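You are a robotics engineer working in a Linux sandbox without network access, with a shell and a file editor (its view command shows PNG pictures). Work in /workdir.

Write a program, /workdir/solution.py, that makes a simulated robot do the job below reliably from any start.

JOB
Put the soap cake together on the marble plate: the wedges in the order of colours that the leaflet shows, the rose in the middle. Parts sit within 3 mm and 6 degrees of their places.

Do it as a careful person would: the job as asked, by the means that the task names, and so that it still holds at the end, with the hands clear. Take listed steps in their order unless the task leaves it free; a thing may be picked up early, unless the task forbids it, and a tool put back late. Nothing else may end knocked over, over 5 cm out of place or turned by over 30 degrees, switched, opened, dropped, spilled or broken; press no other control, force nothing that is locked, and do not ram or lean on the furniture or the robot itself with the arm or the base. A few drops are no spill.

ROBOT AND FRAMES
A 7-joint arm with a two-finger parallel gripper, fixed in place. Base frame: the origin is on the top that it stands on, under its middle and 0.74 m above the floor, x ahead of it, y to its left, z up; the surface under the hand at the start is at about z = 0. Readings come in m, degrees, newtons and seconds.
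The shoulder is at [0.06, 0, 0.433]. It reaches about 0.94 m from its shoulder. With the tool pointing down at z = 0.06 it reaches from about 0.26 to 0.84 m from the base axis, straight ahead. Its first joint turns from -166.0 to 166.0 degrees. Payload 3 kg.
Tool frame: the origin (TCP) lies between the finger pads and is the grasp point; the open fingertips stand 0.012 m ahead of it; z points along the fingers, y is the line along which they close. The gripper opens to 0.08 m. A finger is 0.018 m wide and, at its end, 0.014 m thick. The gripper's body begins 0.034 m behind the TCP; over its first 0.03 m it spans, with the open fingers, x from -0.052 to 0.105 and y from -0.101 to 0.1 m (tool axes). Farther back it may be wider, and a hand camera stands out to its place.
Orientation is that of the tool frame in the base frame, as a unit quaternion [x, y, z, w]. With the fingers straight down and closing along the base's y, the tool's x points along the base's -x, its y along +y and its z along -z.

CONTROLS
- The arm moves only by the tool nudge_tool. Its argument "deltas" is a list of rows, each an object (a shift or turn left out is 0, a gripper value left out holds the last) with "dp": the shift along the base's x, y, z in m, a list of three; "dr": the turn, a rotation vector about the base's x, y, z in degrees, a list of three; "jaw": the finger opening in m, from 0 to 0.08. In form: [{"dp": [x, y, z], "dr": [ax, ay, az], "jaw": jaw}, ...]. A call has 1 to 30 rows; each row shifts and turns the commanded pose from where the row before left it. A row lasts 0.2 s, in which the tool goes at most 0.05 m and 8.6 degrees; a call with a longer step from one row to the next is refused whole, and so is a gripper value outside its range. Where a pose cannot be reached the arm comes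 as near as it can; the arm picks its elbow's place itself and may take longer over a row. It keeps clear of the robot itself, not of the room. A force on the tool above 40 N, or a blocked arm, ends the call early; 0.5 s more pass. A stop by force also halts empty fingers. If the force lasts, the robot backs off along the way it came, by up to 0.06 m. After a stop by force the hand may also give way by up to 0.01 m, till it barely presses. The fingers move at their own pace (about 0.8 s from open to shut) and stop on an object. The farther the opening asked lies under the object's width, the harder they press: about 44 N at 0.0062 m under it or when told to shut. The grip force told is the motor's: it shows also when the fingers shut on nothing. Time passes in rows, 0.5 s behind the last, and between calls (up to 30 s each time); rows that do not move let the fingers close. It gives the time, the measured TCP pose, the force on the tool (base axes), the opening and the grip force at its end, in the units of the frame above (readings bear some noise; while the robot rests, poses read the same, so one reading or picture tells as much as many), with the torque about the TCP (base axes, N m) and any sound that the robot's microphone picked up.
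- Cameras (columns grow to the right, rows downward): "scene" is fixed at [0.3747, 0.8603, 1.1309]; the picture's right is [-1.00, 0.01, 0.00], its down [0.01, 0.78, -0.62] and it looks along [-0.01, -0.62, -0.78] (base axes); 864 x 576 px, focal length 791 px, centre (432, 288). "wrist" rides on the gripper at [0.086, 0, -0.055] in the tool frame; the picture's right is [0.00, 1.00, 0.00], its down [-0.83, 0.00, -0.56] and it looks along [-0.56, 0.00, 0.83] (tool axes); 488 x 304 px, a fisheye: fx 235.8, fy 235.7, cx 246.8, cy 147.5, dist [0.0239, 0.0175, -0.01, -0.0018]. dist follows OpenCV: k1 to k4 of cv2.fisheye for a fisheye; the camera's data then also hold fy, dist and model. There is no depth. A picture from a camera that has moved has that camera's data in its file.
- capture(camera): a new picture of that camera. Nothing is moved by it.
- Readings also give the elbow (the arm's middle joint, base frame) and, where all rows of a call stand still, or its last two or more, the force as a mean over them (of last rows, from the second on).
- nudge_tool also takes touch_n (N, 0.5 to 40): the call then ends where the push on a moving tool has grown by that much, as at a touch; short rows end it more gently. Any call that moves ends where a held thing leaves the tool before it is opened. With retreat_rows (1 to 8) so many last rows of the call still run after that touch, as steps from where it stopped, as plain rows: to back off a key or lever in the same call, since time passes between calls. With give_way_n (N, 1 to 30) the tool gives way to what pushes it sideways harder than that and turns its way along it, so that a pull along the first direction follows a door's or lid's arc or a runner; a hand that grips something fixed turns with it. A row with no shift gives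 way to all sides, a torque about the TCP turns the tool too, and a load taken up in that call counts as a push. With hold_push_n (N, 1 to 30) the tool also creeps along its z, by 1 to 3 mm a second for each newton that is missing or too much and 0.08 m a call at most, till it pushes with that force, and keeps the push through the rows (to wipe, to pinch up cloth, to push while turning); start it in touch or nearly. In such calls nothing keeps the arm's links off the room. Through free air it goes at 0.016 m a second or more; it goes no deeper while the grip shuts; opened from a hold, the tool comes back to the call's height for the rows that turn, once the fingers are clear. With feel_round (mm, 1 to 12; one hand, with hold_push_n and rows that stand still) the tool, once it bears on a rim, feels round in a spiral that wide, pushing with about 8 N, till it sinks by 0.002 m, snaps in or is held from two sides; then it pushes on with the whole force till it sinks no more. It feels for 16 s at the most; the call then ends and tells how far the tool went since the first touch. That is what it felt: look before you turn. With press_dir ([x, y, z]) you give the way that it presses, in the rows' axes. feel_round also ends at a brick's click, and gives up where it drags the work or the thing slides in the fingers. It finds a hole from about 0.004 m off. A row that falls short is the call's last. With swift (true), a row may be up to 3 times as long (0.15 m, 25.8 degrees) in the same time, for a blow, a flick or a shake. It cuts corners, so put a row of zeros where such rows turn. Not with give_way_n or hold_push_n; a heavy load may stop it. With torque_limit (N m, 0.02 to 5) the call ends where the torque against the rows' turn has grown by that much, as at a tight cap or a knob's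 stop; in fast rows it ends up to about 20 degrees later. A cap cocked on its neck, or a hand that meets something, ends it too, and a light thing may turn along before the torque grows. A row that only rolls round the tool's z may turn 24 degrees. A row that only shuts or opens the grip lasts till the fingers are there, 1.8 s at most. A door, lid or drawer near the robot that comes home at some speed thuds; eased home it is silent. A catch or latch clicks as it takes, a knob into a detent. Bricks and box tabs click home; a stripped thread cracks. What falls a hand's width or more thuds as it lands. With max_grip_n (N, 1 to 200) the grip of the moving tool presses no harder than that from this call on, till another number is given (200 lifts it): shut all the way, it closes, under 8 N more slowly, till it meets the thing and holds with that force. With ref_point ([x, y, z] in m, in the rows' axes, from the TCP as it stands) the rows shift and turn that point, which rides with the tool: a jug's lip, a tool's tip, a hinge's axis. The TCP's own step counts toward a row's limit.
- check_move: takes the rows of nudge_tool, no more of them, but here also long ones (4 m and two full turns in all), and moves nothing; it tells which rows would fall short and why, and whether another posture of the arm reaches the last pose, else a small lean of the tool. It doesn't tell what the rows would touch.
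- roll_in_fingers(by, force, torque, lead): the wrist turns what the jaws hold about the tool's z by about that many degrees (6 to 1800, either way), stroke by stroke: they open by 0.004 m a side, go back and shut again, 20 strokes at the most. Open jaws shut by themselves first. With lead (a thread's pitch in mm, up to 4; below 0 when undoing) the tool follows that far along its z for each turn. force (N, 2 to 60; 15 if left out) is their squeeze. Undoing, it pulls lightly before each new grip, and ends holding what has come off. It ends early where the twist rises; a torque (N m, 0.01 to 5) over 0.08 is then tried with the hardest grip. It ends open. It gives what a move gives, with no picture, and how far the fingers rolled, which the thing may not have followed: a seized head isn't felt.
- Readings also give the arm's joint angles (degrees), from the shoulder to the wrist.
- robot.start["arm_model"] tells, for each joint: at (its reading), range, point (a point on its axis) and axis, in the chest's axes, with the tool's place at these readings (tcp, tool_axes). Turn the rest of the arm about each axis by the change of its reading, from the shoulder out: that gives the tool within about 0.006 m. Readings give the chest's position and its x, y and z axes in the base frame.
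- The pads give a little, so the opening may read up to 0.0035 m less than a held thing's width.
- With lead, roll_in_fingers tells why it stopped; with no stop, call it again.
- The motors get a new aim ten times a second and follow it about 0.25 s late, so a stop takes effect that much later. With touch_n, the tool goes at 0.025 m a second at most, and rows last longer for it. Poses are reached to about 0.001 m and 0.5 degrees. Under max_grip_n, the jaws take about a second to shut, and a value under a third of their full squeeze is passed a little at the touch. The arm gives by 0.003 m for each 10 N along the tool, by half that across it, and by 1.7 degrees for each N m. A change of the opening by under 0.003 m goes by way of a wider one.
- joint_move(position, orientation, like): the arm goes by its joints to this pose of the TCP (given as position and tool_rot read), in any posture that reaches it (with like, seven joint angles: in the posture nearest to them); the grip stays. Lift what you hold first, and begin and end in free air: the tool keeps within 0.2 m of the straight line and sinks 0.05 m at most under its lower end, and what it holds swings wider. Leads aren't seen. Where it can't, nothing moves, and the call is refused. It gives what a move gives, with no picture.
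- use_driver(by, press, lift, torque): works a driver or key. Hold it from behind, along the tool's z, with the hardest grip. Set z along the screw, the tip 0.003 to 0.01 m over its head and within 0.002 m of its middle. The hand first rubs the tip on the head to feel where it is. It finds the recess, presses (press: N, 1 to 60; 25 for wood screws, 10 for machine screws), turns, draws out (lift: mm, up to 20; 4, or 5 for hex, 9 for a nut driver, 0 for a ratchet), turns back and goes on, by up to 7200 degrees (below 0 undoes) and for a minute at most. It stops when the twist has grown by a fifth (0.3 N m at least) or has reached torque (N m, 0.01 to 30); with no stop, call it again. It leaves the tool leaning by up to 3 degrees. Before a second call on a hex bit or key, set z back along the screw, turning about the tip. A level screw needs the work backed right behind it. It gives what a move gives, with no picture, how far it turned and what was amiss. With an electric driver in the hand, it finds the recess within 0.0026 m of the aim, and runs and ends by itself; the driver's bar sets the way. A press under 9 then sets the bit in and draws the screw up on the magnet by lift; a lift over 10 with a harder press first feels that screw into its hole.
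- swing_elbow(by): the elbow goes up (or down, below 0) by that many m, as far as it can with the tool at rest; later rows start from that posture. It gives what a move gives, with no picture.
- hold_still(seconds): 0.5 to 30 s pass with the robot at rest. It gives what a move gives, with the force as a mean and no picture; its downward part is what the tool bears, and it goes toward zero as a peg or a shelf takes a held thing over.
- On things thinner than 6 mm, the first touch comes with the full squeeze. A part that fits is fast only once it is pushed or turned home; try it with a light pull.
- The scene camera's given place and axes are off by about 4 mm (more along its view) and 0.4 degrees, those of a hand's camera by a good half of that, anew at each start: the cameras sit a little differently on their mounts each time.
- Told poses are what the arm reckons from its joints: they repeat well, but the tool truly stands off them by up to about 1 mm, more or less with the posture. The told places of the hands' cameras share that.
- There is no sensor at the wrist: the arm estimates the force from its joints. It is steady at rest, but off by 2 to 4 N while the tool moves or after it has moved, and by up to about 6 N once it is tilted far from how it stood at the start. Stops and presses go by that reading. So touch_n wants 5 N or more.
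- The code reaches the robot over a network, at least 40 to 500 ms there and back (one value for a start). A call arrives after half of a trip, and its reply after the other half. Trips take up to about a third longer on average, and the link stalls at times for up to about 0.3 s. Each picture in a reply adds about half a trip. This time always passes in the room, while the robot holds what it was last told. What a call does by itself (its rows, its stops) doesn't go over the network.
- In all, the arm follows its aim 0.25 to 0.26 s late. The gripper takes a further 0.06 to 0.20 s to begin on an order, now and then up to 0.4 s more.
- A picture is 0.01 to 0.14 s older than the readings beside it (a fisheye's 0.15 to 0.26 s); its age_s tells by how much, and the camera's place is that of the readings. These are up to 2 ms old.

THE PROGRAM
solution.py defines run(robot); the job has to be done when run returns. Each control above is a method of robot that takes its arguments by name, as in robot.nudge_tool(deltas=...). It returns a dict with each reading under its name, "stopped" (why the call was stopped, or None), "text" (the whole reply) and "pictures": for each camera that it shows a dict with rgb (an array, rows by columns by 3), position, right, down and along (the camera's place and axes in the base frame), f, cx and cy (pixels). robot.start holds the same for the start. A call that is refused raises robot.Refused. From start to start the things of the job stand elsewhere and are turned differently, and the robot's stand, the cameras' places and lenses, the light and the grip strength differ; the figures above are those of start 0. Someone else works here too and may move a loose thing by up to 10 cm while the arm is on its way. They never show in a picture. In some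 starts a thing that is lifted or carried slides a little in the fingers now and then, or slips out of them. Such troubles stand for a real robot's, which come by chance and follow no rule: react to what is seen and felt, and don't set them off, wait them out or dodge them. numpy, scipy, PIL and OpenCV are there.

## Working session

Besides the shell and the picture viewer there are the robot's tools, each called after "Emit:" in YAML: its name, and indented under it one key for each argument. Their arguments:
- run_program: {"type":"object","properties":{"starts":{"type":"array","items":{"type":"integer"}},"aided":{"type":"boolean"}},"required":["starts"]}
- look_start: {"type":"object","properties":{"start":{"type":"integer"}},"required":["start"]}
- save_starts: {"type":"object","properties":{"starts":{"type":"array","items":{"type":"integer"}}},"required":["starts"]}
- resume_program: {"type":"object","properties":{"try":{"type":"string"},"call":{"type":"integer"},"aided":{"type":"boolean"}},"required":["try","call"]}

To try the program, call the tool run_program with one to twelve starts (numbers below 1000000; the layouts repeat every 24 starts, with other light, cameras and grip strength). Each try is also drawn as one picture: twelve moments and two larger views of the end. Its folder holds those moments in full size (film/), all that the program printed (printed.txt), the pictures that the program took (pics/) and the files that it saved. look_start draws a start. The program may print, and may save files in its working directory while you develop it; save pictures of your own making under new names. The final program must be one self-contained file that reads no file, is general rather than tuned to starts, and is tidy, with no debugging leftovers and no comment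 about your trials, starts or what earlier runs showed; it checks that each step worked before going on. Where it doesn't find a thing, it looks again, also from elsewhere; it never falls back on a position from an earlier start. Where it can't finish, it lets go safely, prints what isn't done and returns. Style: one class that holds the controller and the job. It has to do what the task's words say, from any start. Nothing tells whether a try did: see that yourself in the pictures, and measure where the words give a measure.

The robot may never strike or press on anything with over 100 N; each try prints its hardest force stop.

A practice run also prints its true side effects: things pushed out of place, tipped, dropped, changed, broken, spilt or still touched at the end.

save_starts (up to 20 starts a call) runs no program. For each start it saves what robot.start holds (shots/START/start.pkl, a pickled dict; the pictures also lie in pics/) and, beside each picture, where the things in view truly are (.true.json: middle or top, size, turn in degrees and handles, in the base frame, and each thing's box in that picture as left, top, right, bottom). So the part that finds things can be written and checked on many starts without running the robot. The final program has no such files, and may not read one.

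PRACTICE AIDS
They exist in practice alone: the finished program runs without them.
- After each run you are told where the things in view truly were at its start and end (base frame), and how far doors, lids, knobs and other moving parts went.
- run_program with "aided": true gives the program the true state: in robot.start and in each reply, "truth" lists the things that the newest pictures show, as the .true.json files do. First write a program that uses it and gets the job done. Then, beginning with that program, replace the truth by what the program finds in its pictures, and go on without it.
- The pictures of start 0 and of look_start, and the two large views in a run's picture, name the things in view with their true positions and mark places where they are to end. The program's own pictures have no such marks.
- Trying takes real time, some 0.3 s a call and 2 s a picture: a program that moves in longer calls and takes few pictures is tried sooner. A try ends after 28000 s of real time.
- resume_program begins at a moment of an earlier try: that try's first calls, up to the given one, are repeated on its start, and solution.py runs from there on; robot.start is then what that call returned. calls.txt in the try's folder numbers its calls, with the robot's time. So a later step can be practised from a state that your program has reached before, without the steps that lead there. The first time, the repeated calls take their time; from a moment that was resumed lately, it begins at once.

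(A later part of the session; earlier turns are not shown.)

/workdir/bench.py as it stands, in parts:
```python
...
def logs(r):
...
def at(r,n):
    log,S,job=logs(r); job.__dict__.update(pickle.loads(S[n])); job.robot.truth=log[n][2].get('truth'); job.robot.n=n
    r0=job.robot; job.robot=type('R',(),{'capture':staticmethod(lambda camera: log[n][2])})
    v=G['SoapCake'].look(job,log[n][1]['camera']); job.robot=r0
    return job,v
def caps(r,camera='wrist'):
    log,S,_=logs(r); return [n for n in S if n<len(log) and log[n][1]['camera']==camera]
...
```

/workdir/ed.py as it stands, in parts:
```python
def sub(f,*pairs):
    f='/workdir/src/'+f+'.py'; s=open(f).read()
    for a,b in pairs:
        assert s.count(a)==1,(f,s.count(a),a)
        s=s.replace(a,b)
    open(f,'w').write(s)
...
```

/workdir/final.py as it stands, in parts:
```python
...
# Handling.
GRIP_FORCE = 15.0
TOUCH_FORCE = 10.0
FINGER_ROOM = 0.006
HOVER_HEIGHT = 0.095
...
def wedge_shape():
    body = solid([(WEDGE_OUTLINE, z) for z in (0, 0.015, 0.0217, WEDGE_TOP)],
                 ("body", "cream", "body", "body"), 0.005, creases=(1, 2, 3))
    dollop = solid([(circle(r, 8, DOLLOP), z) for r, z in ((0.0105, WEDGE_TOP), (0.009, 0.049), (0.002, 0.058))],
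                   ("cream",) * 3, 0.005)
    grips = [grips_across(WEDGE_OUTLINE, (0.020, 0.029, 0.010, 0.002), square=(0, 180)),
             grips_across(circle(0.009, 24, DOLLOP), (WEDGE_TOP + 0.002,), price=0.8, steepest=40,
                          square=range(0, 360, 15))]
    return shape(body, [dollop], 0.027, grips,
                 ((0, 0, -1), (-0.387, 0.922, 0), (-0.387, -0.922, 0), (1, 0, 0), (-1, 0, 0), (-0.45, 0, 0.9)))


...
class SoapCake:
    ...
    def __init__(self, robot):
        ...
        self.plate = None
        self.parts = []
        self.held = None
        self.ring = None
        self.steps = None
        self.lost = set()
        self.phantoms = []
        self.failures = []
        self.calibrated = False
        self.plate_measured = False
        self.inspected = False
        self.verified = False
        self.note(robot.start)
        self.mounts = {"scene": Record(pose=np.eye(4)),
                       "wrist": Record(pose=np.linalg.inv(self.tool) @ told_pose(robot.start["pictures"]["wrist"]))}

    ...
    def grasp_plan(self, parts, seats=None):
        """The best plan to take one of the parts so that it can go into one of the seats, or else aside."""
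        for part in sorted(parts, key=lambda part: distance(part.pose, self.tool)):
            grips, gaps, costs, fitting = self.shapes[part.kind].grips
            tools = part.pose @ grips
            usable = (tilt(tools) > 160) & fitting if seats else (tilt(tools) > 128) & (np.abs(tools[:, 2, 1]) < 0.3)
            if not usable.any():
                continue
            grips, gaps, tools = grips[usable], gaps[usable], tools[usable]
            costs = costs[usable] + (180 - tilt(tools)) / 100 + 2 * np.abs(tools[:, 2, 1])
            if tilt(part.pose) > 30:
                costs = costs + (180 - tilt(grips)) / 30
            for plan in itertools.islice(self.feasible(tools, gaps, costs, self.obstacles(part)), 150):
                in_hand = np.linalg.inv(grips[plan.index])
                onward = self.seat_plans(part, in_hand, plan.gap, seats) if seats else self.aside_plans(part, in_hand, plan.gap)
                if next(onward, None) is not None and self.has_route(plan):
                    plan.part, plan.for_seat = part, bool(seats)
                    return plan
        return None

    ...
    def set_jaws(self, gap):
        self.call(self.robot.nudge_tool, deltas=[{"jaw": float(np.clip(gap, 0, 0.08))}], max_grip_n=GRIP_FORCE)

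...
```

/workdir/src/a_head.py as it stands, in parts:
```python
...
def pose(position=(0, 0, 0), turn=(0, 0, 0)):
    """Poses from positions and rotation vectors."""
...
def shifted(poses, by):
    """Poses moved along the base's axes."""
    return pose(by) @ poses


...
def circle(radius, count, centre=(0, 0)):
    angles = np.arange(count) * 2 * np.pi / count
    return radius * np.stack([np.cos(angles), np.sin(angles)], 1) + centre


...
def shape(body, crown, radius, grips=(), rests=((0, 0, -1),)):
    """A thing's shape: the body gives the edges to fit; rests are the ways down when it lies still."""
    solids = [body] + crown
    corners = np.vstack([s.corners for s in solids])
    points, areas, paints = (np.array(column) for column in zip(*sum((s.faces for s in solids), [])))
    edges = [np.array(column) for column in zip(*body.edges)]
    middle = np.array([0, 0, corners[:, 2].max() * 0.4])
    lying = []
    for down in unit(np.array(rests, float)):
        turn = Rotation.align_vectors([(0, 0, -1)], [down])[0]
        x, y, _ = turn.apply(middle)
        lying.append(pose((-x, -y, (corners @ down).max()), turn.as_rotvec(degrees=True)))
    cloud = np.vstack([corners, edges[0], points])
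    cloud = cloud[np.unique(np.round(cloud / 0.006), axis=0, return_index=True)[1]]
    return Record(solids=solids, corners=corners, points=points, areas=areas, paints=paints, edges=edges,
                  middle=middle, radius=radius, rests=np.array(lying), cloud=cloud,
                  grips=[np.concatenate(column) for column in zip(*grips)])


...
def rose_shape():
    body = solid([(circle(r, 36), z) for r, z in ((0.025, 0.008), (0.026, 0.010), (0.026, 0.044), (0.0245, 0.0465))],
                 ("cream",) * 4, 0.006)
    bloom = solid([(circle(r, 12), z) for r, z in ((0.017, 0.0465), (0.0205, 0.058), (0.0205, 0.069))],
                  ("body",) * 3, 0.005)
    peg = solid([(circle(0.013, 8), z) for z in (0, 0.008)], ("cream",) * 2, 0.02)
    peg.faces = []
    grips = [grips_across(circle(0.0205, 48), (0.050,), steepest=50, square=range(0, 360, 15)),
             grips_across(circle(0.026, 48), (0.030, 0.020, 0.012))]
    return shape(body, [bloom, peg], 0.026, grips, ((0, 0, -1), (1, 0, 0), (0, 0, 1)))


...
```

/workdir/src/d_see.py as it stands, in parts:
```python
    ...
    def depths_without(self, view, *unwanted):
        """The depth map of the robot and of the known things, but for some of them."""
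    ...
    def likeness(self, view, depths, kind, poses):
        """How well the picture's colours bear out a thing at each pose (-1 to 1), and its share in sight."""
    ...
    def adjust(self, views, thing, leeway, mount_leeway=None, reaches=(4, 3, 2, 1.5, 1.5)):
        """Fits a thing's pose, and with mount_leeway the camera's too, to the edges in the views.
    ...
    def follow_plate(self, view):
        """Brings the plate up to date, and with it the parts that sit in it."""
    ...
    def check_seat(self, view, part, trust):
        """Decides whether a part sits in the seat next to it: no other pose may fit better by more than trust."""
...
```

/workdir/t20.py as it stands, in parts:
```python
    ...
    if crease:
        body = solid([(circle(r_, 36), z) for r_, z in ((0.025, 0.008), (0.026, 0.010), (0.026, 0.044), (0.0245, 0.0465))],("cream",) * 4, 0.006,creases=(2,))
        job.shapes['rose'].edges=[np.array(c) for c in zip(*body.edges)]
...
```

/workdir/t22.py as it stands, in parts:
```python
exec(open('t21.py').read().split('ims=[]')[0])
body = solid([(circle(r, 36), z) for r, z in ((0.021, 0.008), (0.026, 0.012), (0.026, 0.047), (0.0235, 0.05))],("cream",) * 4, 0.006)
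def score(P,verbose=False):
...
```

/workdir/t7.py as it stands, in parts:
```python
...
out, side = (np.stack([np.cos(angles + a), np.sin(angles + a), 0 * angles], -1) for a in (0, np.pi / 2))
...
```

```bash
cd /workdir && cat src/g_job.py src/z_dev.py; cat build.sh ed.py bench.py
```

```text
    # ------------------------------------------------------------------ the job

    def get_bearings(self):
        """Finds the leaflet and the plate, moving the arm out of the scene camera's way if need be."""
        out = self.tool[:2, 3] - self.shoulder[:2]
        self.move(shifted(self.tool, (0, 0, max(0.42 - self.tool[2, 3], 0))), step=0.04)
        for turn in (None, 0, 45, -45, 80, -80):
            if turn is not None:
                spot = self.shoulder[:2] + 0.33 * standing(0, 0, turn)[:2, :2] @ unit(out)
                if self.on_table(spot) < 0.05 or not self.view_from(spot, 0.45):
                    continue
            self.survey()
            if self.plate is not None and self.ring and self.steps and not self.missing():
                break
        if self.plate is None or self.leaflet is None:
            raise Trouble("the plate and the leaflet were not both found")

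    def measure_plate(self):
        """Measures the plate from several sides, and with it the leaflet beside it."""
        if not self.calibrated:
            self.plate.pose = standing(*self.plate.pose[:2, 3], heading(self.leaflet.pose))
        views = []
        for turns in ((-90, -70, -110), (0, 20, -20), (100, 80, 120), (170, 150, -150)):
            if self.view_from(self.plate.pose[:2, 3], 0.14, turns):
                was = self.plate.pose
                view = self.inspect()
                views = (views if distance(was, self.plate.pose) < 0.008 else []) + [view] * self.plate.in_view
        if len(views) < 2:
            raise Trouble("the plate could not be measured")
        if not self.calibrated:
            self.calibrate(views)
        self.adjust(views, self.plate, ROUND)
        turn = self.rib_turn(views)
        if turn is None and not any(part.seat is not None for part in self.parts):
            raise Trouble("the plate's ribs could not be made out")
        self.plate.pose = self.plate.pose @ standing(0, 0, turn or 0)
        self.carry_seated()
        self.plate_measured = True
        if not self.leaflet.measured:
            self.measure_leaflet(views)

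    def calibrate(self, views):
        """Corrects the cameras' told places: the wrist camera's by close views of the plate, then the scene's."""
        self.plate.pose = standing(*self.plate.pose[:2, 3], heading(self.plate.pose))
        self.adjust(views, self.plate, (0.02, 0.02, 0.0002, 0.001, 0.001, 1e-6), (0.003,) * 3 + (0.004,) * 3,
                    reaches=(5, 4, 3, 2, 1.5, 1.5, 1.5))
        if self.adjust([self.overview], self.plate, FIXED, (0.01, 0.01) + FIXED[2:], WIDE_SEARCH) < 0.3:
            self.mounts["scene"].pose = np.eye(4)
        self.leaflet.pose = standing(*self.leaflet.pose[:2, 3], heading(self.leaflet.pose), LEAFLET_FOOT)
        self.adjust([self.leaflet.view], self.leaflet, LEANING[:2] + FIXED[:3] + LEANING[5:], reaches=WIDE_SEARCH)
        self.calibrated = True

    def measure_leaflet(self, views):
        """Measures in close views how near to the plate the leaflet stands."""
        leaflet = self.leaflet
        stood = standing(*leaflet.pose[:2, 3], heading(leaflet.pose), LEAFLET_FOOT)
        found = [(0.6, stood)]
        for shift in (0, -0.01, 0.01):
            leaflet.pose = stood @ pose((0, shift, 0))
            found.append((self.adjust(views, leaflet, LEANING, reaches=WIDE_SEARCH), leaflet.pose))
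        support, leaflet.pose = max(found, key=lambda entry: entry[0])
        leaflet.measured = support > 0.6

    def wanted(self):
        """The kind of part that belongs in each seat; the ring is turned to agree with what sits there."""
        seated = [part for part in self.parts if part.seat is not None]
        rings = [self.ring[turn:] + self.ring[:turn] + ["rose"] for turn in range(8)]
        return max(rings, key=lambda ring: sum(ring[part.seat] == part.kind for part in seated))

    def loose_parts(self):
        wanted = self.wanted()
        return [part for part in self.parts if part.seat is None or wanted[part.seat] != part.kind]

    def open_seats(self):
        """The seats that are still to be filled, by kind, in the leaflet's order."""
        wanted = self.wanted()
        filled = [part.seat for part in self.parts if part.seat is not None and wanted[part.seat] == part.kind]
        seats = [(kind, [seat for seat in range(9) if wanted[seat] == kind and seat not in filled])
                 for kind in self.steps + ["rose"]]
        return [entry for entry in seats if entry[1]]

    def search(self, kind):
        """Looks for a part that is not where it was: with the scene camera, then all over the table."""
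        def found():
            return any(part.kind == kind for part in self.loose_parts())

        self.survey()
        spots = np.stack(grid(np.arange(-0.8, 0.81, 0.2), np.arange(-0.8, 0.81, 0.2)), 1)
        reach = np.linalg.norm(spots - self.shoulder[:2], axis=1)
        spots = list(spots[(reach > 0.22) & (reach < 0.8) & (self.on_table(spots) > 0.03)])
        spots.insert(0, self.tool[:2, 3])
        while spots and not found():
            spot = spots.pop(int(np.argmin([np.linalg.norm(s - self.tool[:2, 3]) for s in spots])))
            if self.view_from(spot, 0.2) or self.view_from(spot, 0.3):
                self.inspect()
                if not found():
                    self.survey()
            self.lost.add(kind)
        if not found():
            self.phantoms = []
            raise Trouble(f"no loose {kind} part was found")

    def arrived(self, plan):
        """Whether the hand hovers where the plan begins and has had a look; if not, it goes there and looks."""
        if self.inspected and self.hovering(plan.hover):
            return True
        try:
            self.travel(plan.joints)
        except Trouble:
            self.failures.append(plan.tool)
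            raise
        self.inspect()
        return False

    def fetch(self, kind, seats):
        """Takes the next part, or first one that is in the way of it."""
        loose = self.loose_parts()
        due = [part for part in loose if part.kind == kind]
        strays = [part for part in loose if self.over_plate(part.pose[:3, 3])]
        if not due:
            self.search(kind)
            return
        plan = self.grasp_plan(strays) if strays else self.grasp_plan(due, seats) or self.grasp_plan(due)
        if plan is None:
            blocked = strays or due
            near = [part for part in self.parts if all(part is not other for other in blocked)
                    and min(distance(part.pose, other.pose) for other in blocked) < 0.15]
            plan = self.grasp_plan([part for part in near if part.seat is None]) or self.grasp_plan(near)
        if plan is None:
            self.look_again(due[0])
            raise Trouble(f"the {kind} part cannot be reached")
        if self.arrived(plan):
            if not plan.part.in_view:
                self.forget(plan.part)
                raise Trouble(f"the {plan.part.kind} part is not clearly where it was")
            self.pick(plan)

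    def look_again(self, part):
        """Has a look at a part from wherever the hand can get near it."""
        out = part.pose[:2, 3] - self.shoulder[:2]
        spot = self.shoulder[:2] + unit(out) * np.clip(np.linalg.norm(out), 0.3, 0.72)
        if self.view_from(spot, 0.18) or self.view_from(spot, 0.3):
            self.inspect()

    def descend(self, target, plan):
        """Goes down gently to a pose on the way of a plan."""
        if not self.move(target, TOUCH_FORCE) and distance(self.tool, target) > 0.004:
            self.failures.append(plan.tool)
            raise Trouble("the hand was stopped on its way down")

    def pick(self, plan):
        """Comes down on a part, grips it and lifts it."""
        part = plan.part
        if abs(self.gap - plan.gap) > 0.001:
            self.set_jaws(plan.gap)
        self.verified = False
        self.move(plan.hover)
        planned = part.pose
        self.descend(shifted(plan.tool, -0.45 * approach(plan.tool)), plan)
        self.inspect()
        turned = angle_between(planned, part.pose) if part.kind in COLOURS else 0
        if not part.in_view or distance(planned, part.pose) > 0.003 or turned > 5:
            raise Trouble(f"the {part.kind} part is no longer where it was")
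        self.descend(plan.tool, plan)
        self.set_jaws(0)
        self.move(self.tool)
        if self.gap < 0.012:
            self.failures.append(plan.tool)
            self.set_jaws(plan.gap)
            raise Trouble(f"the fingers shut without the {part.kind} part")
        part.in_hand, part.for_seat, part.seat = np.linalg.inv(self.tool) @ part.pose, plan.for_seat, None
        part.in_hand[1, 3] = (np.linalg.inv(plan.tool) @ planned)[1, 3]
        self.held = part
        self.move(shifted(self.tool, -approach(self.tool)))

    def deliver(self, kind, seats):
        """Takes the held part to its seat, or sets it aside to be taken in a better way."""
        part = self.held
        gap = self.gap + 2 * FINGER_ROOM
        strays = [other for other in self.loose_parts() if other is not part and self.over_plate(other.pose[:3, 3])]
        plan = None
        if part.kind == kind and part.for_seat and not strays:
            plan = next(filter(self.has_route, self.seat_plans(part, part.in_hand, gap - 0.004, seats)), None)
        plan = plan or next(filter(self.has_route, itertools.islice(self.aside_plans(part, part.in_hand, gap), 20)), None)
        if plan is None:
            raise Trouble(f"there is no place for the {part.kind} part")
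        if not self.arrived(plan):
            return
        if plan.seat is None:
            self.move(plan.hover)
            self.move(shifted(plan.tool, (0, 0, -0.001)), TOUCH_FORCE)
            if self.tool[2, 3] > plan.tool[2, 3] + 0.01:
                self.failures.append(plan.tool)
                raise Trouble("the way down to the table was not free")
        elif not self.plate.in_view:
            self.survey()
            self.inspected = False
            raise Trouble("the plate is not clearly where it was")
        else:
            self.insert(plan)
        self.release(plan.gap, plan.seat)

    def insert(self, plan):
        """Lowers the held part into its seat, lining it up once more just before it enters."""
        entry = shifted(plan.tool, (0, 0, 0.012 if self.held.kind in COLOURS else 0.04))
        self.move(shifted(plan.tool, (0, 0, 0.07)))
        self.descend(entry, plan)
        for _ in range(2):
            if np.linalg.norm(self.tool[:2, 3] - entry[:2, 3]) > 0.0004 or angle_between(self.tool, entry) > 0.6:
                self.move(entry)
        self.move(shifted(plan.tool, (0, 0, -0.0005)), TOUCH_FORCE - 3, step=0.004)
        if self.tool[2, 3] > plan.tool[2, 3] + 0.0045:
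            self.failures.append(plan.tool)
            raise Trouble(f"the {self.held.kind} part did not go into its seat")

    def release(self, gap, seat=None):
        """Lets go of the held part, draws back and looks how it stands."""
        part, self.held = self.held, None
        part.seat = seat
        self.set_jaws(gap)
        self.move(shifted(self.tool, -approach(self.tool)))
        view = self.inspect()
        if seat is not None and any(other is part for other in self.parts):
            self.check_seat(view, part, 0.2)
        self.survey()

    def verify(self):
        """Looks at the finished cake from two sides; a part that sits right in neither view counts as loose."""
        views = [self.inspect() for turns in ((0, 30, -30, 60, -60, 90, -90), (180, 150, -150, 120, -120))
                 if self.view_from(self.plate.pose[:2, 3], 0.15, turns)]
        if not views:
            raise Trouble("the hand could not get over the cake to check it")
        self.verified = all([any(self.check_seat(view, part, 0.2) for view in views) for part in self.parts])

    def step(self):
        """Does the next thing that the state of the job calls for."""
        if self.plate is None or self.leaflet is None or not self.ring or not self.steps:
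            self.get_bearings()
        elif not self.plate_measured:
            self.measure_plate()
        elif not self.open_seats():
            self.verify()
        elif self.held is not None:
            self.deliver(*self.open_seats()[0])
        else:
            self.fetch(*self.open_seats()[0])

    def left_to_do(self):
        """The kinds of the parts that are not in their seats, one entry for each part."""
        if self.ring is None or self.steps is None:
            return [kind for kind, count in COUNTS.items() for _ in range(count)]
        return [kind for kind, seats in self.open_seats() for _ in seats]

    def withdraw(self):
        """Sets down whatever the hand still holds and takes the hand well clear of the table."""
        self.rise()
        if self.held is not None:
            gap = self.gap + 2 * FINGER_ROOM
            plan = next(filter(self.has_route, self.aside_plans(self.held, self.held.in_hand, gap)), None)
            if plan is not None:
                self.travel(plan.joints)
            self.move(shifted(self.tool, (0, 0, 0.015 - self.tool[2, 3])) if plan is None else plan.tool, TOUCH_FORCE)
            self.held = None
            self.set_jaws(gap)
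            self.rise()
        self.move(shifted(self.tool, (0, 0, max(0.22 - self.tool[2, 3], 0))))

    def run(self):
        """Works step by step; after a step that fails it draws back, looks again and goes on from there."""
        fewest, steps, troubles, shaken = len(self.seats), 0, 0, False
        while not (self.verified and not self.left_to_do()) and steps < MOST_STEPS and troubles < MOST_TROUBLES:
            steps += 1
            try:
                if shaken:
                    shaken = False
                    self.rise()
                    self.survey()
                    self.inspect()
                self.step()
            except (Trouble, self.robot.Refused) as trouble:
                print(f"Looking again: {trouble}.")
                troubles, shaken = troubles + 1, True
            if len(self.left_to_do()) < fewest:
                fewest, steps, troubles = len(self.left_to_do()), 0, 0
        try:
            self.withdraw()
        except (Trouble, self.robot.Refused) as trouble:
            print(f"The hand could not be taken clear: {trouble}.")
        if self.left_to_do():
            print(f"Not done: these parts are not in their places: {', '.join(self.left_to_do())}.")
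        else:
            print("The cake is put together." if self.verified else "Not done: the finished cake could not be checked.")


def run(robot):
    SoapCake(robot).run()


# ---- development wrapper (not part of the final program)
import pickle, time, traceback
class Rec:
    def __init__(s, robot):
        s.r = robot; s.start = robot.start; s.Refused = robot.Refused; s.log = [('start', {}, robot.start)]; s.truth = None; s.n = 0
    def __getattr__(s, name):
        def f(**k):
            s.n += 1
            try:
                rep = getattr(s.r, name)(**k)
            except s.r.Refused as e:
                s.log.append((name, k, str(e))); raise
            s.log.append((name, k, rep))
            if name == 'capture': s.truth = rep.get('truth')
            elif rep.get('stopped') and 'as was asked' not in rep['stopped']: print(f"   [{s.n}] stopped: {rep['stopped'][:110]} F={rep.get('wrist_force')}")
            return rep
        return f
def fmt(p): return f"({p[0,3]:.4f},{p[1,3]:.4f},{p[2,3]:.4f} h{heading(p):.1f} t{tilt(p):.1f})"
def snap(s):
    d = {k: v for k, v in s.__dict__.items() if k not in ('robot', 'shapes', 'overview')}
    if s.leaflet is not None: d['leaflet'] = Record(**{k: v for k, v in s.leaflet.__dict__.items() if k != 'view'})
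    return pickle.dumps(d)
STATES = {}
class Dev(SoapCake):
    def look(s, camera):
        STATES[s.robot.n + 1] = snap(s); return super().look(camera)
    def err(s, t):
        T = s.robot.truth
        if not T: return ''
        T = T['things'] if isinstance(T, dict) else T
        T = [x for x in T if (t.kind + ' soap' if t.kind in COLOURS else t.kind) in x['name']]
        if not T: return ''
        c = carried(t.pose, np.array([[0, 0, {'plate': .012, 'rose': .036}.get(t.kind, .029)]]))[0]
        x = min(T, key=lambda x: np.linalg.norm(c - x['centre'])); per = 45 if t.kind == 'plate' else 360
        return f" err{np.round((c - x['centre']) * 1e3, 1).tolist()} {(heading(t.pose) - x['yaw'] + per / 2) % per - per / 2:.1f}d T{x['tilt']}"
    def update(s, view):
        t0 = time.process_time(); before = list(s.parts); super().update(view)
        msg = f"   [{s.robot.n}] {'wrist' if view.close else 'scene'} {time.process_time() - t0:.1f}s"
        msg += ''.join(f" -{p.kind}{fmt(p.pose)}" for p in before if all(p is not q for q in s.parts))
        msg += ''.join(f" +{p.kind}{fmt(p.pose) if s.calibrated else ''}" for p in s.parts if all(p is not q for q in before))
        if s.held is not None: msg += f" held{np.round(s.held.in_hand[:3, 3] * 1e3, 1).tolist()} t{180 - tilt(s.held.in_hand):.1f} q{np.round(getattr(s.held, 'fits', []), 2)}{s.err(s.held)}"
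        if ' +' in msg or ' -' in msg or s.held is not None and view.close: print(msg)
    def check_seat(s, view, part, trust):
        part.verdict = None; r = super().check_seat(view, part, trust)
        if part.verdict is not None: print(f"   seat {part.kind} {part.seat} {np.round(part.verdict, 2)}{s.err(part)}")
        return r
    def measure_plate(s):
        super().measure_plate(); print(f"PLATE [{s.robot.n}] {fmt(s.plate.pose)}{s.err(s.plate)} leaflet {s.leaflet.measured} {s.lerr()}")
    def lerr(s):
        T = s.robot.start.get('truth'); T = T['things'] if isinstance(T, dict) else T
        for L in [x for x in T or [] if 'leaflet' in x['name']]:
            d = np.linalg.inv(standing(*L['centre'][:2], L['yaw']) @ pose((0, -0.0965, 0))) @ s.leaflet.pose
            return np.round(d[:3, 3] * 1e3, 1), round(float(heading(d)), 1)
    def insert(s, plan):
        try: super().insert(plan)
        finally: print(f"   in {plan.seat} off {np.round((s.tool[:3, 3] - plan.tool[:3, 3]) * 1e3, 1)}")
    def pick(s, plan):
        print(f"PICK [{s.robot.n}] {plan.part.kind} {fmt(plan.part.pose)}{s.err(plan.part)} tilt {180 - tilt(plan.tool):.0f} seat={plan.for_seat} open {plan.gap:.3f} q={np.round(s.joints).astype(int).tolist()}")
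        super().pick(plan)
        print(f"   gap {s.gap} in hand{np.round(s.held.in_hand[:3, 3] * 1e3, 1).tolist()}")
    def release(s, gap, seat=None):
        print(f"REL [{s.robot.n}] {s.held.kind} {fmt(s.held.pose)} F={s.robot.log[-1][2]['wrist_force']} clock {s.robot.log[-1][2]['clock']}")
        super().release(gap, seat)
def run(robot):
    rec = Rec(robot)
    try:
        job = Dev(rec); job.run()
        print('END', job.open_seats() if job.ring and job.steps else None, 'cpu', round(time.process_time()), 'mount', np.round(job.mounts['wrist'].pose[:3, 3] * 1e3, 1))
    except Exception:
        print(traceback.format_exc())
    finally:
        pickle.dump(rec.log, open('log.pkl', 'wb')); pickle.dump(STATES, open('states.pkl', 'wb'))
MOST_STEPS, MOST_TROUBLES = 30, 5
#!/bin/bash
cd /workdir
cat src/[a-g]_*.py > final.py
if [ "$1" = final ]; then cp final.py solution.py; else cat final.py src/z_dev.py $1 > solution.py; fi
python3 -m py_compile solution.py
def sub(f,*pairs):
    f='/workdir/src/'+f+'.py'; s=open(f).read()
    for a,b in pairs:
        assert s.count(a)==1,(f,s.count(a),a)
        s=s.replace(a,b)
    open(f,'w').write(s)
def cut(f,a,b,new):
    f='/workdir/src/'+f+'.py'; s=open(f).read(); i=s.index(a); j=s.index(b,i) if b else len(s); open(f,'w').write(s[:i]+new+s[j:])
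"""at(run, n): (job with the current code, in the state before capture n; its view)."""
import os,pickle,cv2
from replay import *
G={}; exec(open('/workdir/final.py').read()+open('/workdir/src/z_dev.py').read(),G)
globals().update({k:v for k,v in G.items() if not k.startswith('__') and k not in ('run','Rec')})
_c={}
def logs(r):
    if r not in _c:
        d=rundir(r); log=pickle.load(open(d+'/log.pkl','rb'))
        if not os.path.exists(d+'/states.pkl'):
            H={}; exec(open(d+'/solution.py').read(),H); S={}; ol=H['Dev'].look
            def look(s,camera): S[s.robot.n+1]=G['snap'](s); return ol(s,camera)
            H['Dev'].look=look; job=H['Dev'](H['Rec'](Play(log,10**6)))
            try:
                with contextlib.redirect_stdout(io.StringIO()): job.run()
            except Stop: pass
            pickle.dump(S,open(d+'/states.pkl','wb'))
        _c[r]=log,pickle.load(open(d+'/states.pkl','rb')),G['Dev'](G['Rec'](Play(log,0)))
    return _c[r]
def at(r,n):
    log,S,job=logs(r); job.__dict__.update(pickle.loads(S[n])); job.robot.truth=log[n][2].get('truth'); job.robot.n=n
    r0=job.robot; job.robot=type('R',(),{'capture':staticmethod(lambda camera: log[n][2])})
    v=G['SoapCake'].look(job,log[n][1]['camera']); job.robot=r0
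    return job,v
def caps(r,camera='wrist'):
    log,S,_=logs(r); return [n for n in S if n<len(log) and log[n][1]['camera']==camera]
if __name__=='__main__':
    import sys
    for r in sys.argv[1:]: logs(r)
```

```bash
cd /workdir && cat > /tmp/p.py <<'E'
from ed import *
sub('a_head',
("""    edges = [np.array(column) for column in zip(*body.edges)]
    middle""","""    cap = crown[0].corners
    under_cap = np.linalg.norm(points[:, :2] - cap[:, :2].mean(0), axis=1) < np.ptp(cap[:, 0]) / 2
    shown = ~(under_cap & np.isclose(points[:, 2], cap[0, 2]))
    points, areas, paints = points[shown], areas[shown], paints[shown]
    edges = [np.array(column) for column in zip(*body.edges)]
    middle"""),
("((0.025, 0.008), (0.026, 0.010), (0.026, 0.044), (0.0245, 0.0465))","((0.021, 0.008), (0.026, 0.012), (0.026, 0.047), (0.0235, 0.05))"),
("((0.017, 0.0465), (0.0205, 0.058), (0.0205, 0.069))","((0.017, 0.05), (0.0205, 0.06), (0.017, 0.069))"),
("circle(0.0205, 48), (0.050,)","circle(0.0205, 48), (0.0525,)"))
E
python3 /tmp/p.py; PYTHONPATH=/workdir python3 /tmp/p.py 2>&1 | tail -1; ./build.sh; cat t20.py; grep -n "0.0525" src/a_head.py
```

```text
AssertionError: ('/workdir/src/a_head.py', 0, '((0.025, 0.008), (0.026, 0.010), (0.026, 0.044), (0.0245, 0.0465))')
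from bench import *
import sys,time
def variants(job):
    f=job.shapes['rose']; return f
for crease in (0,1):
  for r in ('016_start1','016_start5','016_start3'):
    log,S,job=logs(r)
    if crease:
        body = solid([(circle(r_, 36), z) for r_, z in ((0.025, 0.008), (0.026, 0.010), (0.026, 0.044), (0.0245, 0.0465))],("cream",) * 4, 0.006,creases=(2,))
        job.shapes['rose'].edges=[np.array(c) for c in zip(*body.edges)]
    for n in caps(r):
        st=pickle.loads(S[n]); T=log[n][2]['truth']; T=T['things'] if isinstance(T,dict) else T
        if not any('rose' in x['name'] and x['centre'][2]==0.052 for x in T) or st['held'] is not None: continue
        job,v=at(r,n); job.follow_plate(v); p=[p for p in job.parts if p.kind=='rose'][0]
        place=job.plate.pose@job.seats[8]; d=job.depths_without(v,p); out=[]
        for dz in (-.008,-.004,0,.004,.008):
            p.pose=shifted(place,(0,0,dz)); sup=job.adjust([v],p,(0.0006,0.0006,0.0002,.005,.005,1e-6))
            (c,),(sh,)=job.likeness(v,d,'rose',p.pose[None]); out.append(f'{c/sh:.2f}/{sup:.2f}/{sh:.2f}')
        print(crease,r,n,out)
290:    grips = [grips_across(circle(0.0205, 48), (0.0525,), steepest=50, square=range(0, 360, 15)),
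```

```bash
cd /workdir && grep -c "under_cap = " src/a_head.py; cat > t23.py <<'E'
from bench import *
import sys
for r in ('016_start1','016_start5','016_start3'):
    log,S,job=logs(r)
    for n in caps(r):
        st=pickle.loads(S[n]); T=log[n][2]['truth']; T=T['things'] if isinstance(T,dict) else T
        if not any('rose' in x['name'] and x['centre'][2]==0.052 for x in T) or st['held'] is not None: continue
        job,v=at(r,n); job.follow_plate(v); p=[p for p in job.parts if p.kind=='rose'][0]
        place=job.plate.pose@job.seats[8]; d=job.depths_without(v,p); out=[]
        for dz in (-.008,-.004,0,.004,.008):
            p.pose=shifted(place,(0,0,dz)); sup=job.adjust([v],p,(0.0006,0.0006,0.0002,.005,.005,1e-6))
            (c,),(sh,)=job.likeness(v,d,'rose',p.pose[None]); out.append(f'{c/sh:.2f}/{sup:.2f}/{sh:.2f}')
        print(r,n,out); p.pose=place; job.check_seat(v,p,0.2)
E
python3 t23.py
```

```text
1
016_start1 355 ['0.62/0.54/0.84', '0.69/0.64/0.85', '0.74/0.97/0.87', '0.65/0.74/0.89', '0.54/0.72/0.91']
   seat rose 8 [0.85 0.54] err[0.2, -0.8, -0.1] 121.3d T0
016_start1 361 ['0.60/0.37/0.85', '0.69/0.54/0.85', '0.73/0.95/0.88', '0.68/0.80/0.89', '0.61/0.54/0.91']
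   seat rose 8 [0.82 0.87] err[-0.0, -0.7, 0.2] 121.3d T0
016_start1 365 ['0.62/0.19/0.84', '0.73/0.40/0.85', '0.77/0.98/0.88', '0.74/0.59/0.89', '0.55/0.52/0.91']
   seat rose 8 [0.88 0.7 ] err[0.2, -0.7, -0.0] 121.3d T0
016_start1 368 ['0.64/0.42/0.88', '0.64/0.59/0.88', '0.76/0.83/0.90', '0.68/0.69/0.91', '0.61/0.61/0.93']
   seat rose 8 [0.77 0.49] err[0.2, -0.9, 0.1] 121.3d T0
016_start1 372 ['0.68/0.53/0.81', '0.80/0.65/0.81', '0.82/1.00/0.85', '0.74/0.83/0.86', '0.53/0.53/0.89']
   seat rose 8 [0.91 0.47] err[0.1, -0.6, -0.2] 121.3d T0
016_start1 374 ['0.69/0.48/0.79', '0.82/0.55/0.81', '0.83/1.00/0.85', '0.76/0.81/0.86', '0.54/0.52/0.89']
   seat rose 8 [0.91 0.54] err[0.1, -0.6, -0.2] 121.3d T0
016_start1 377 ['0.65/0.43/0.85', '0.73/0.61/0.86', '0.81/1.00/0.88', '0.77/0.77/0.89', '0.55/0.69/0.91']
   seat rose 8 [0.89 0.52] err[0.2, -0.9, 0.1] 121.3d T0
016_start1 380 ['0.69/0.48/0.78', '0.76/0.52/0.80', '0.85/0.96/0.83', '0.77/0.80/0.85', '0.56/0.47/0.87']
   seat rose 8 [0.9  0.61] err[0.4, -0.6, -0.1] 121.3d T0
016_start1 413 ['0.66/0.59/0.86', '0.76/0.76/0.87', '0.75/0.97/0.90', '0.71/0.81/0.92', '0.61/0.69/0.93']
   seat rose 8 [0.86 0.49] err[-0.0, -0.7, 0.1] 121.3d T0
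016_start1 418 ['0.61/0.34/0.82', '0.72/0.42/0.85', '0.76/0.84/0.88', '0.69/0.68/0.89', '0.56/0.50/0.91']
   seat rose 8 [0.8  0.88] err[0.1, -0.6, 0.1] 121.3d T0
016_start1 422 ['0.66/0.33/0.85', '0.78/0.55/0.86', '0.78/0.92/0.88', '0.77/0.61/0.89', '0.58/0.56/0.91']
   seat rose 8 [0.86 0.65] err[0.3, -0.4, -0.0] 121.3d T0
016_start5 293 ['0.66/0.44/0.84', '0.72/0.54/0.86', '0.78/0.90/0.88', '0.74/0.75/0.89', '0.62/0.73/0.91']
   seat rose 8 [0.82 0.83] err[-0.4, -0.8, -0.1] -91.6d T0
016_start5 297 ['0.64/0.57/0.84', '0.71/0.39/0.84', '0.73/0.96/0.87', '0.73/0.75/0.88', '0.61/0.72/0.90']
   seat rose 8 [0.84 0.71] err[-0.3, -0.3, 0.2] -91.6d T0
016_start5 301 ['0.65/0.45/0.84', '0.73/0.52/0.85', '0.76/0.96/0.87', '0.74/0.68/0.90', '0.54/0.69/0.90']
   seat rose 8 [0.86 0.62] err[-0.5, -0.1, 0.2] -91.6d T0
016_start3 250 ['0.65/0.54/0.85', '0.66/0.71/0.86', '0.79/0.97/0.88', '0.77/0.71/0.90', '0.60/0.60/0.92']
   seat rose 8 [0.87 0.44] err[-0.1, 0.5, 0.1] -171.4d T0
016_start3 255 ['0.67/0.39/0.84', '0.72/0.48/0.85', '0.76/0.93/0.87', '0.71/0.63/0.88', '0.59/0.57/0.90']
   seat rose 8 [0.87 0.42] err[-0.5, 0.2, 0.0] -171.4d T0
016_start3 259 ['0.61/0.43/0.84', '0.69/0.50/0.85', '0.71/0.93/0.87', '0.66/0.66/0.89', '0.55/0.64/0.91']
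   seat rose 8 [0.82 0.57] err[-0.3, 0.5, 0.1] -171.4d T0
```

```bash
cd /workdir && cat > /tmp/p.py <<'E'
from ed import *
sub('a_head',
("GRIP_FORCE = 15.0\n","GRIP_FORCE = 15.0\nPINCH_COST = 0.8\n"),
("price=0.8, steepest=40,","price=PINCH_COST, steepest=40,"))
sub('b_class',("        self.calibrated = False\n","        self.just_set_aside = False\n        self.calibrated = False\n"))
sub('e_plan',
('''        """The best plan to take one of the parts so that it can go into one of the seats, or else aside."""
''','''        """The best plan to take one of the parts so that it can go into one of the seats, or else aside.

        A wedge that can only be pinched by its dollop is first set aside, where a firmer grip may fit.
        """
'''),
("""            tools = part.pose @ grips
""","""            tools = part.pose @ grips
            fitting = fitting & ((costs < PINCH_COST) | self.just_set_aside)
"""))
sub('g_job',("        part.seat = seat\n        self.set_jaws(gap)","        part.seat, self.just_set_aside = seat, seat is None\n        self.set_jaws(gap)"))
E
PYTHONPATH=/workdir python3 /tmp/p.py; ./build.sh
```

```text
(no output)
```

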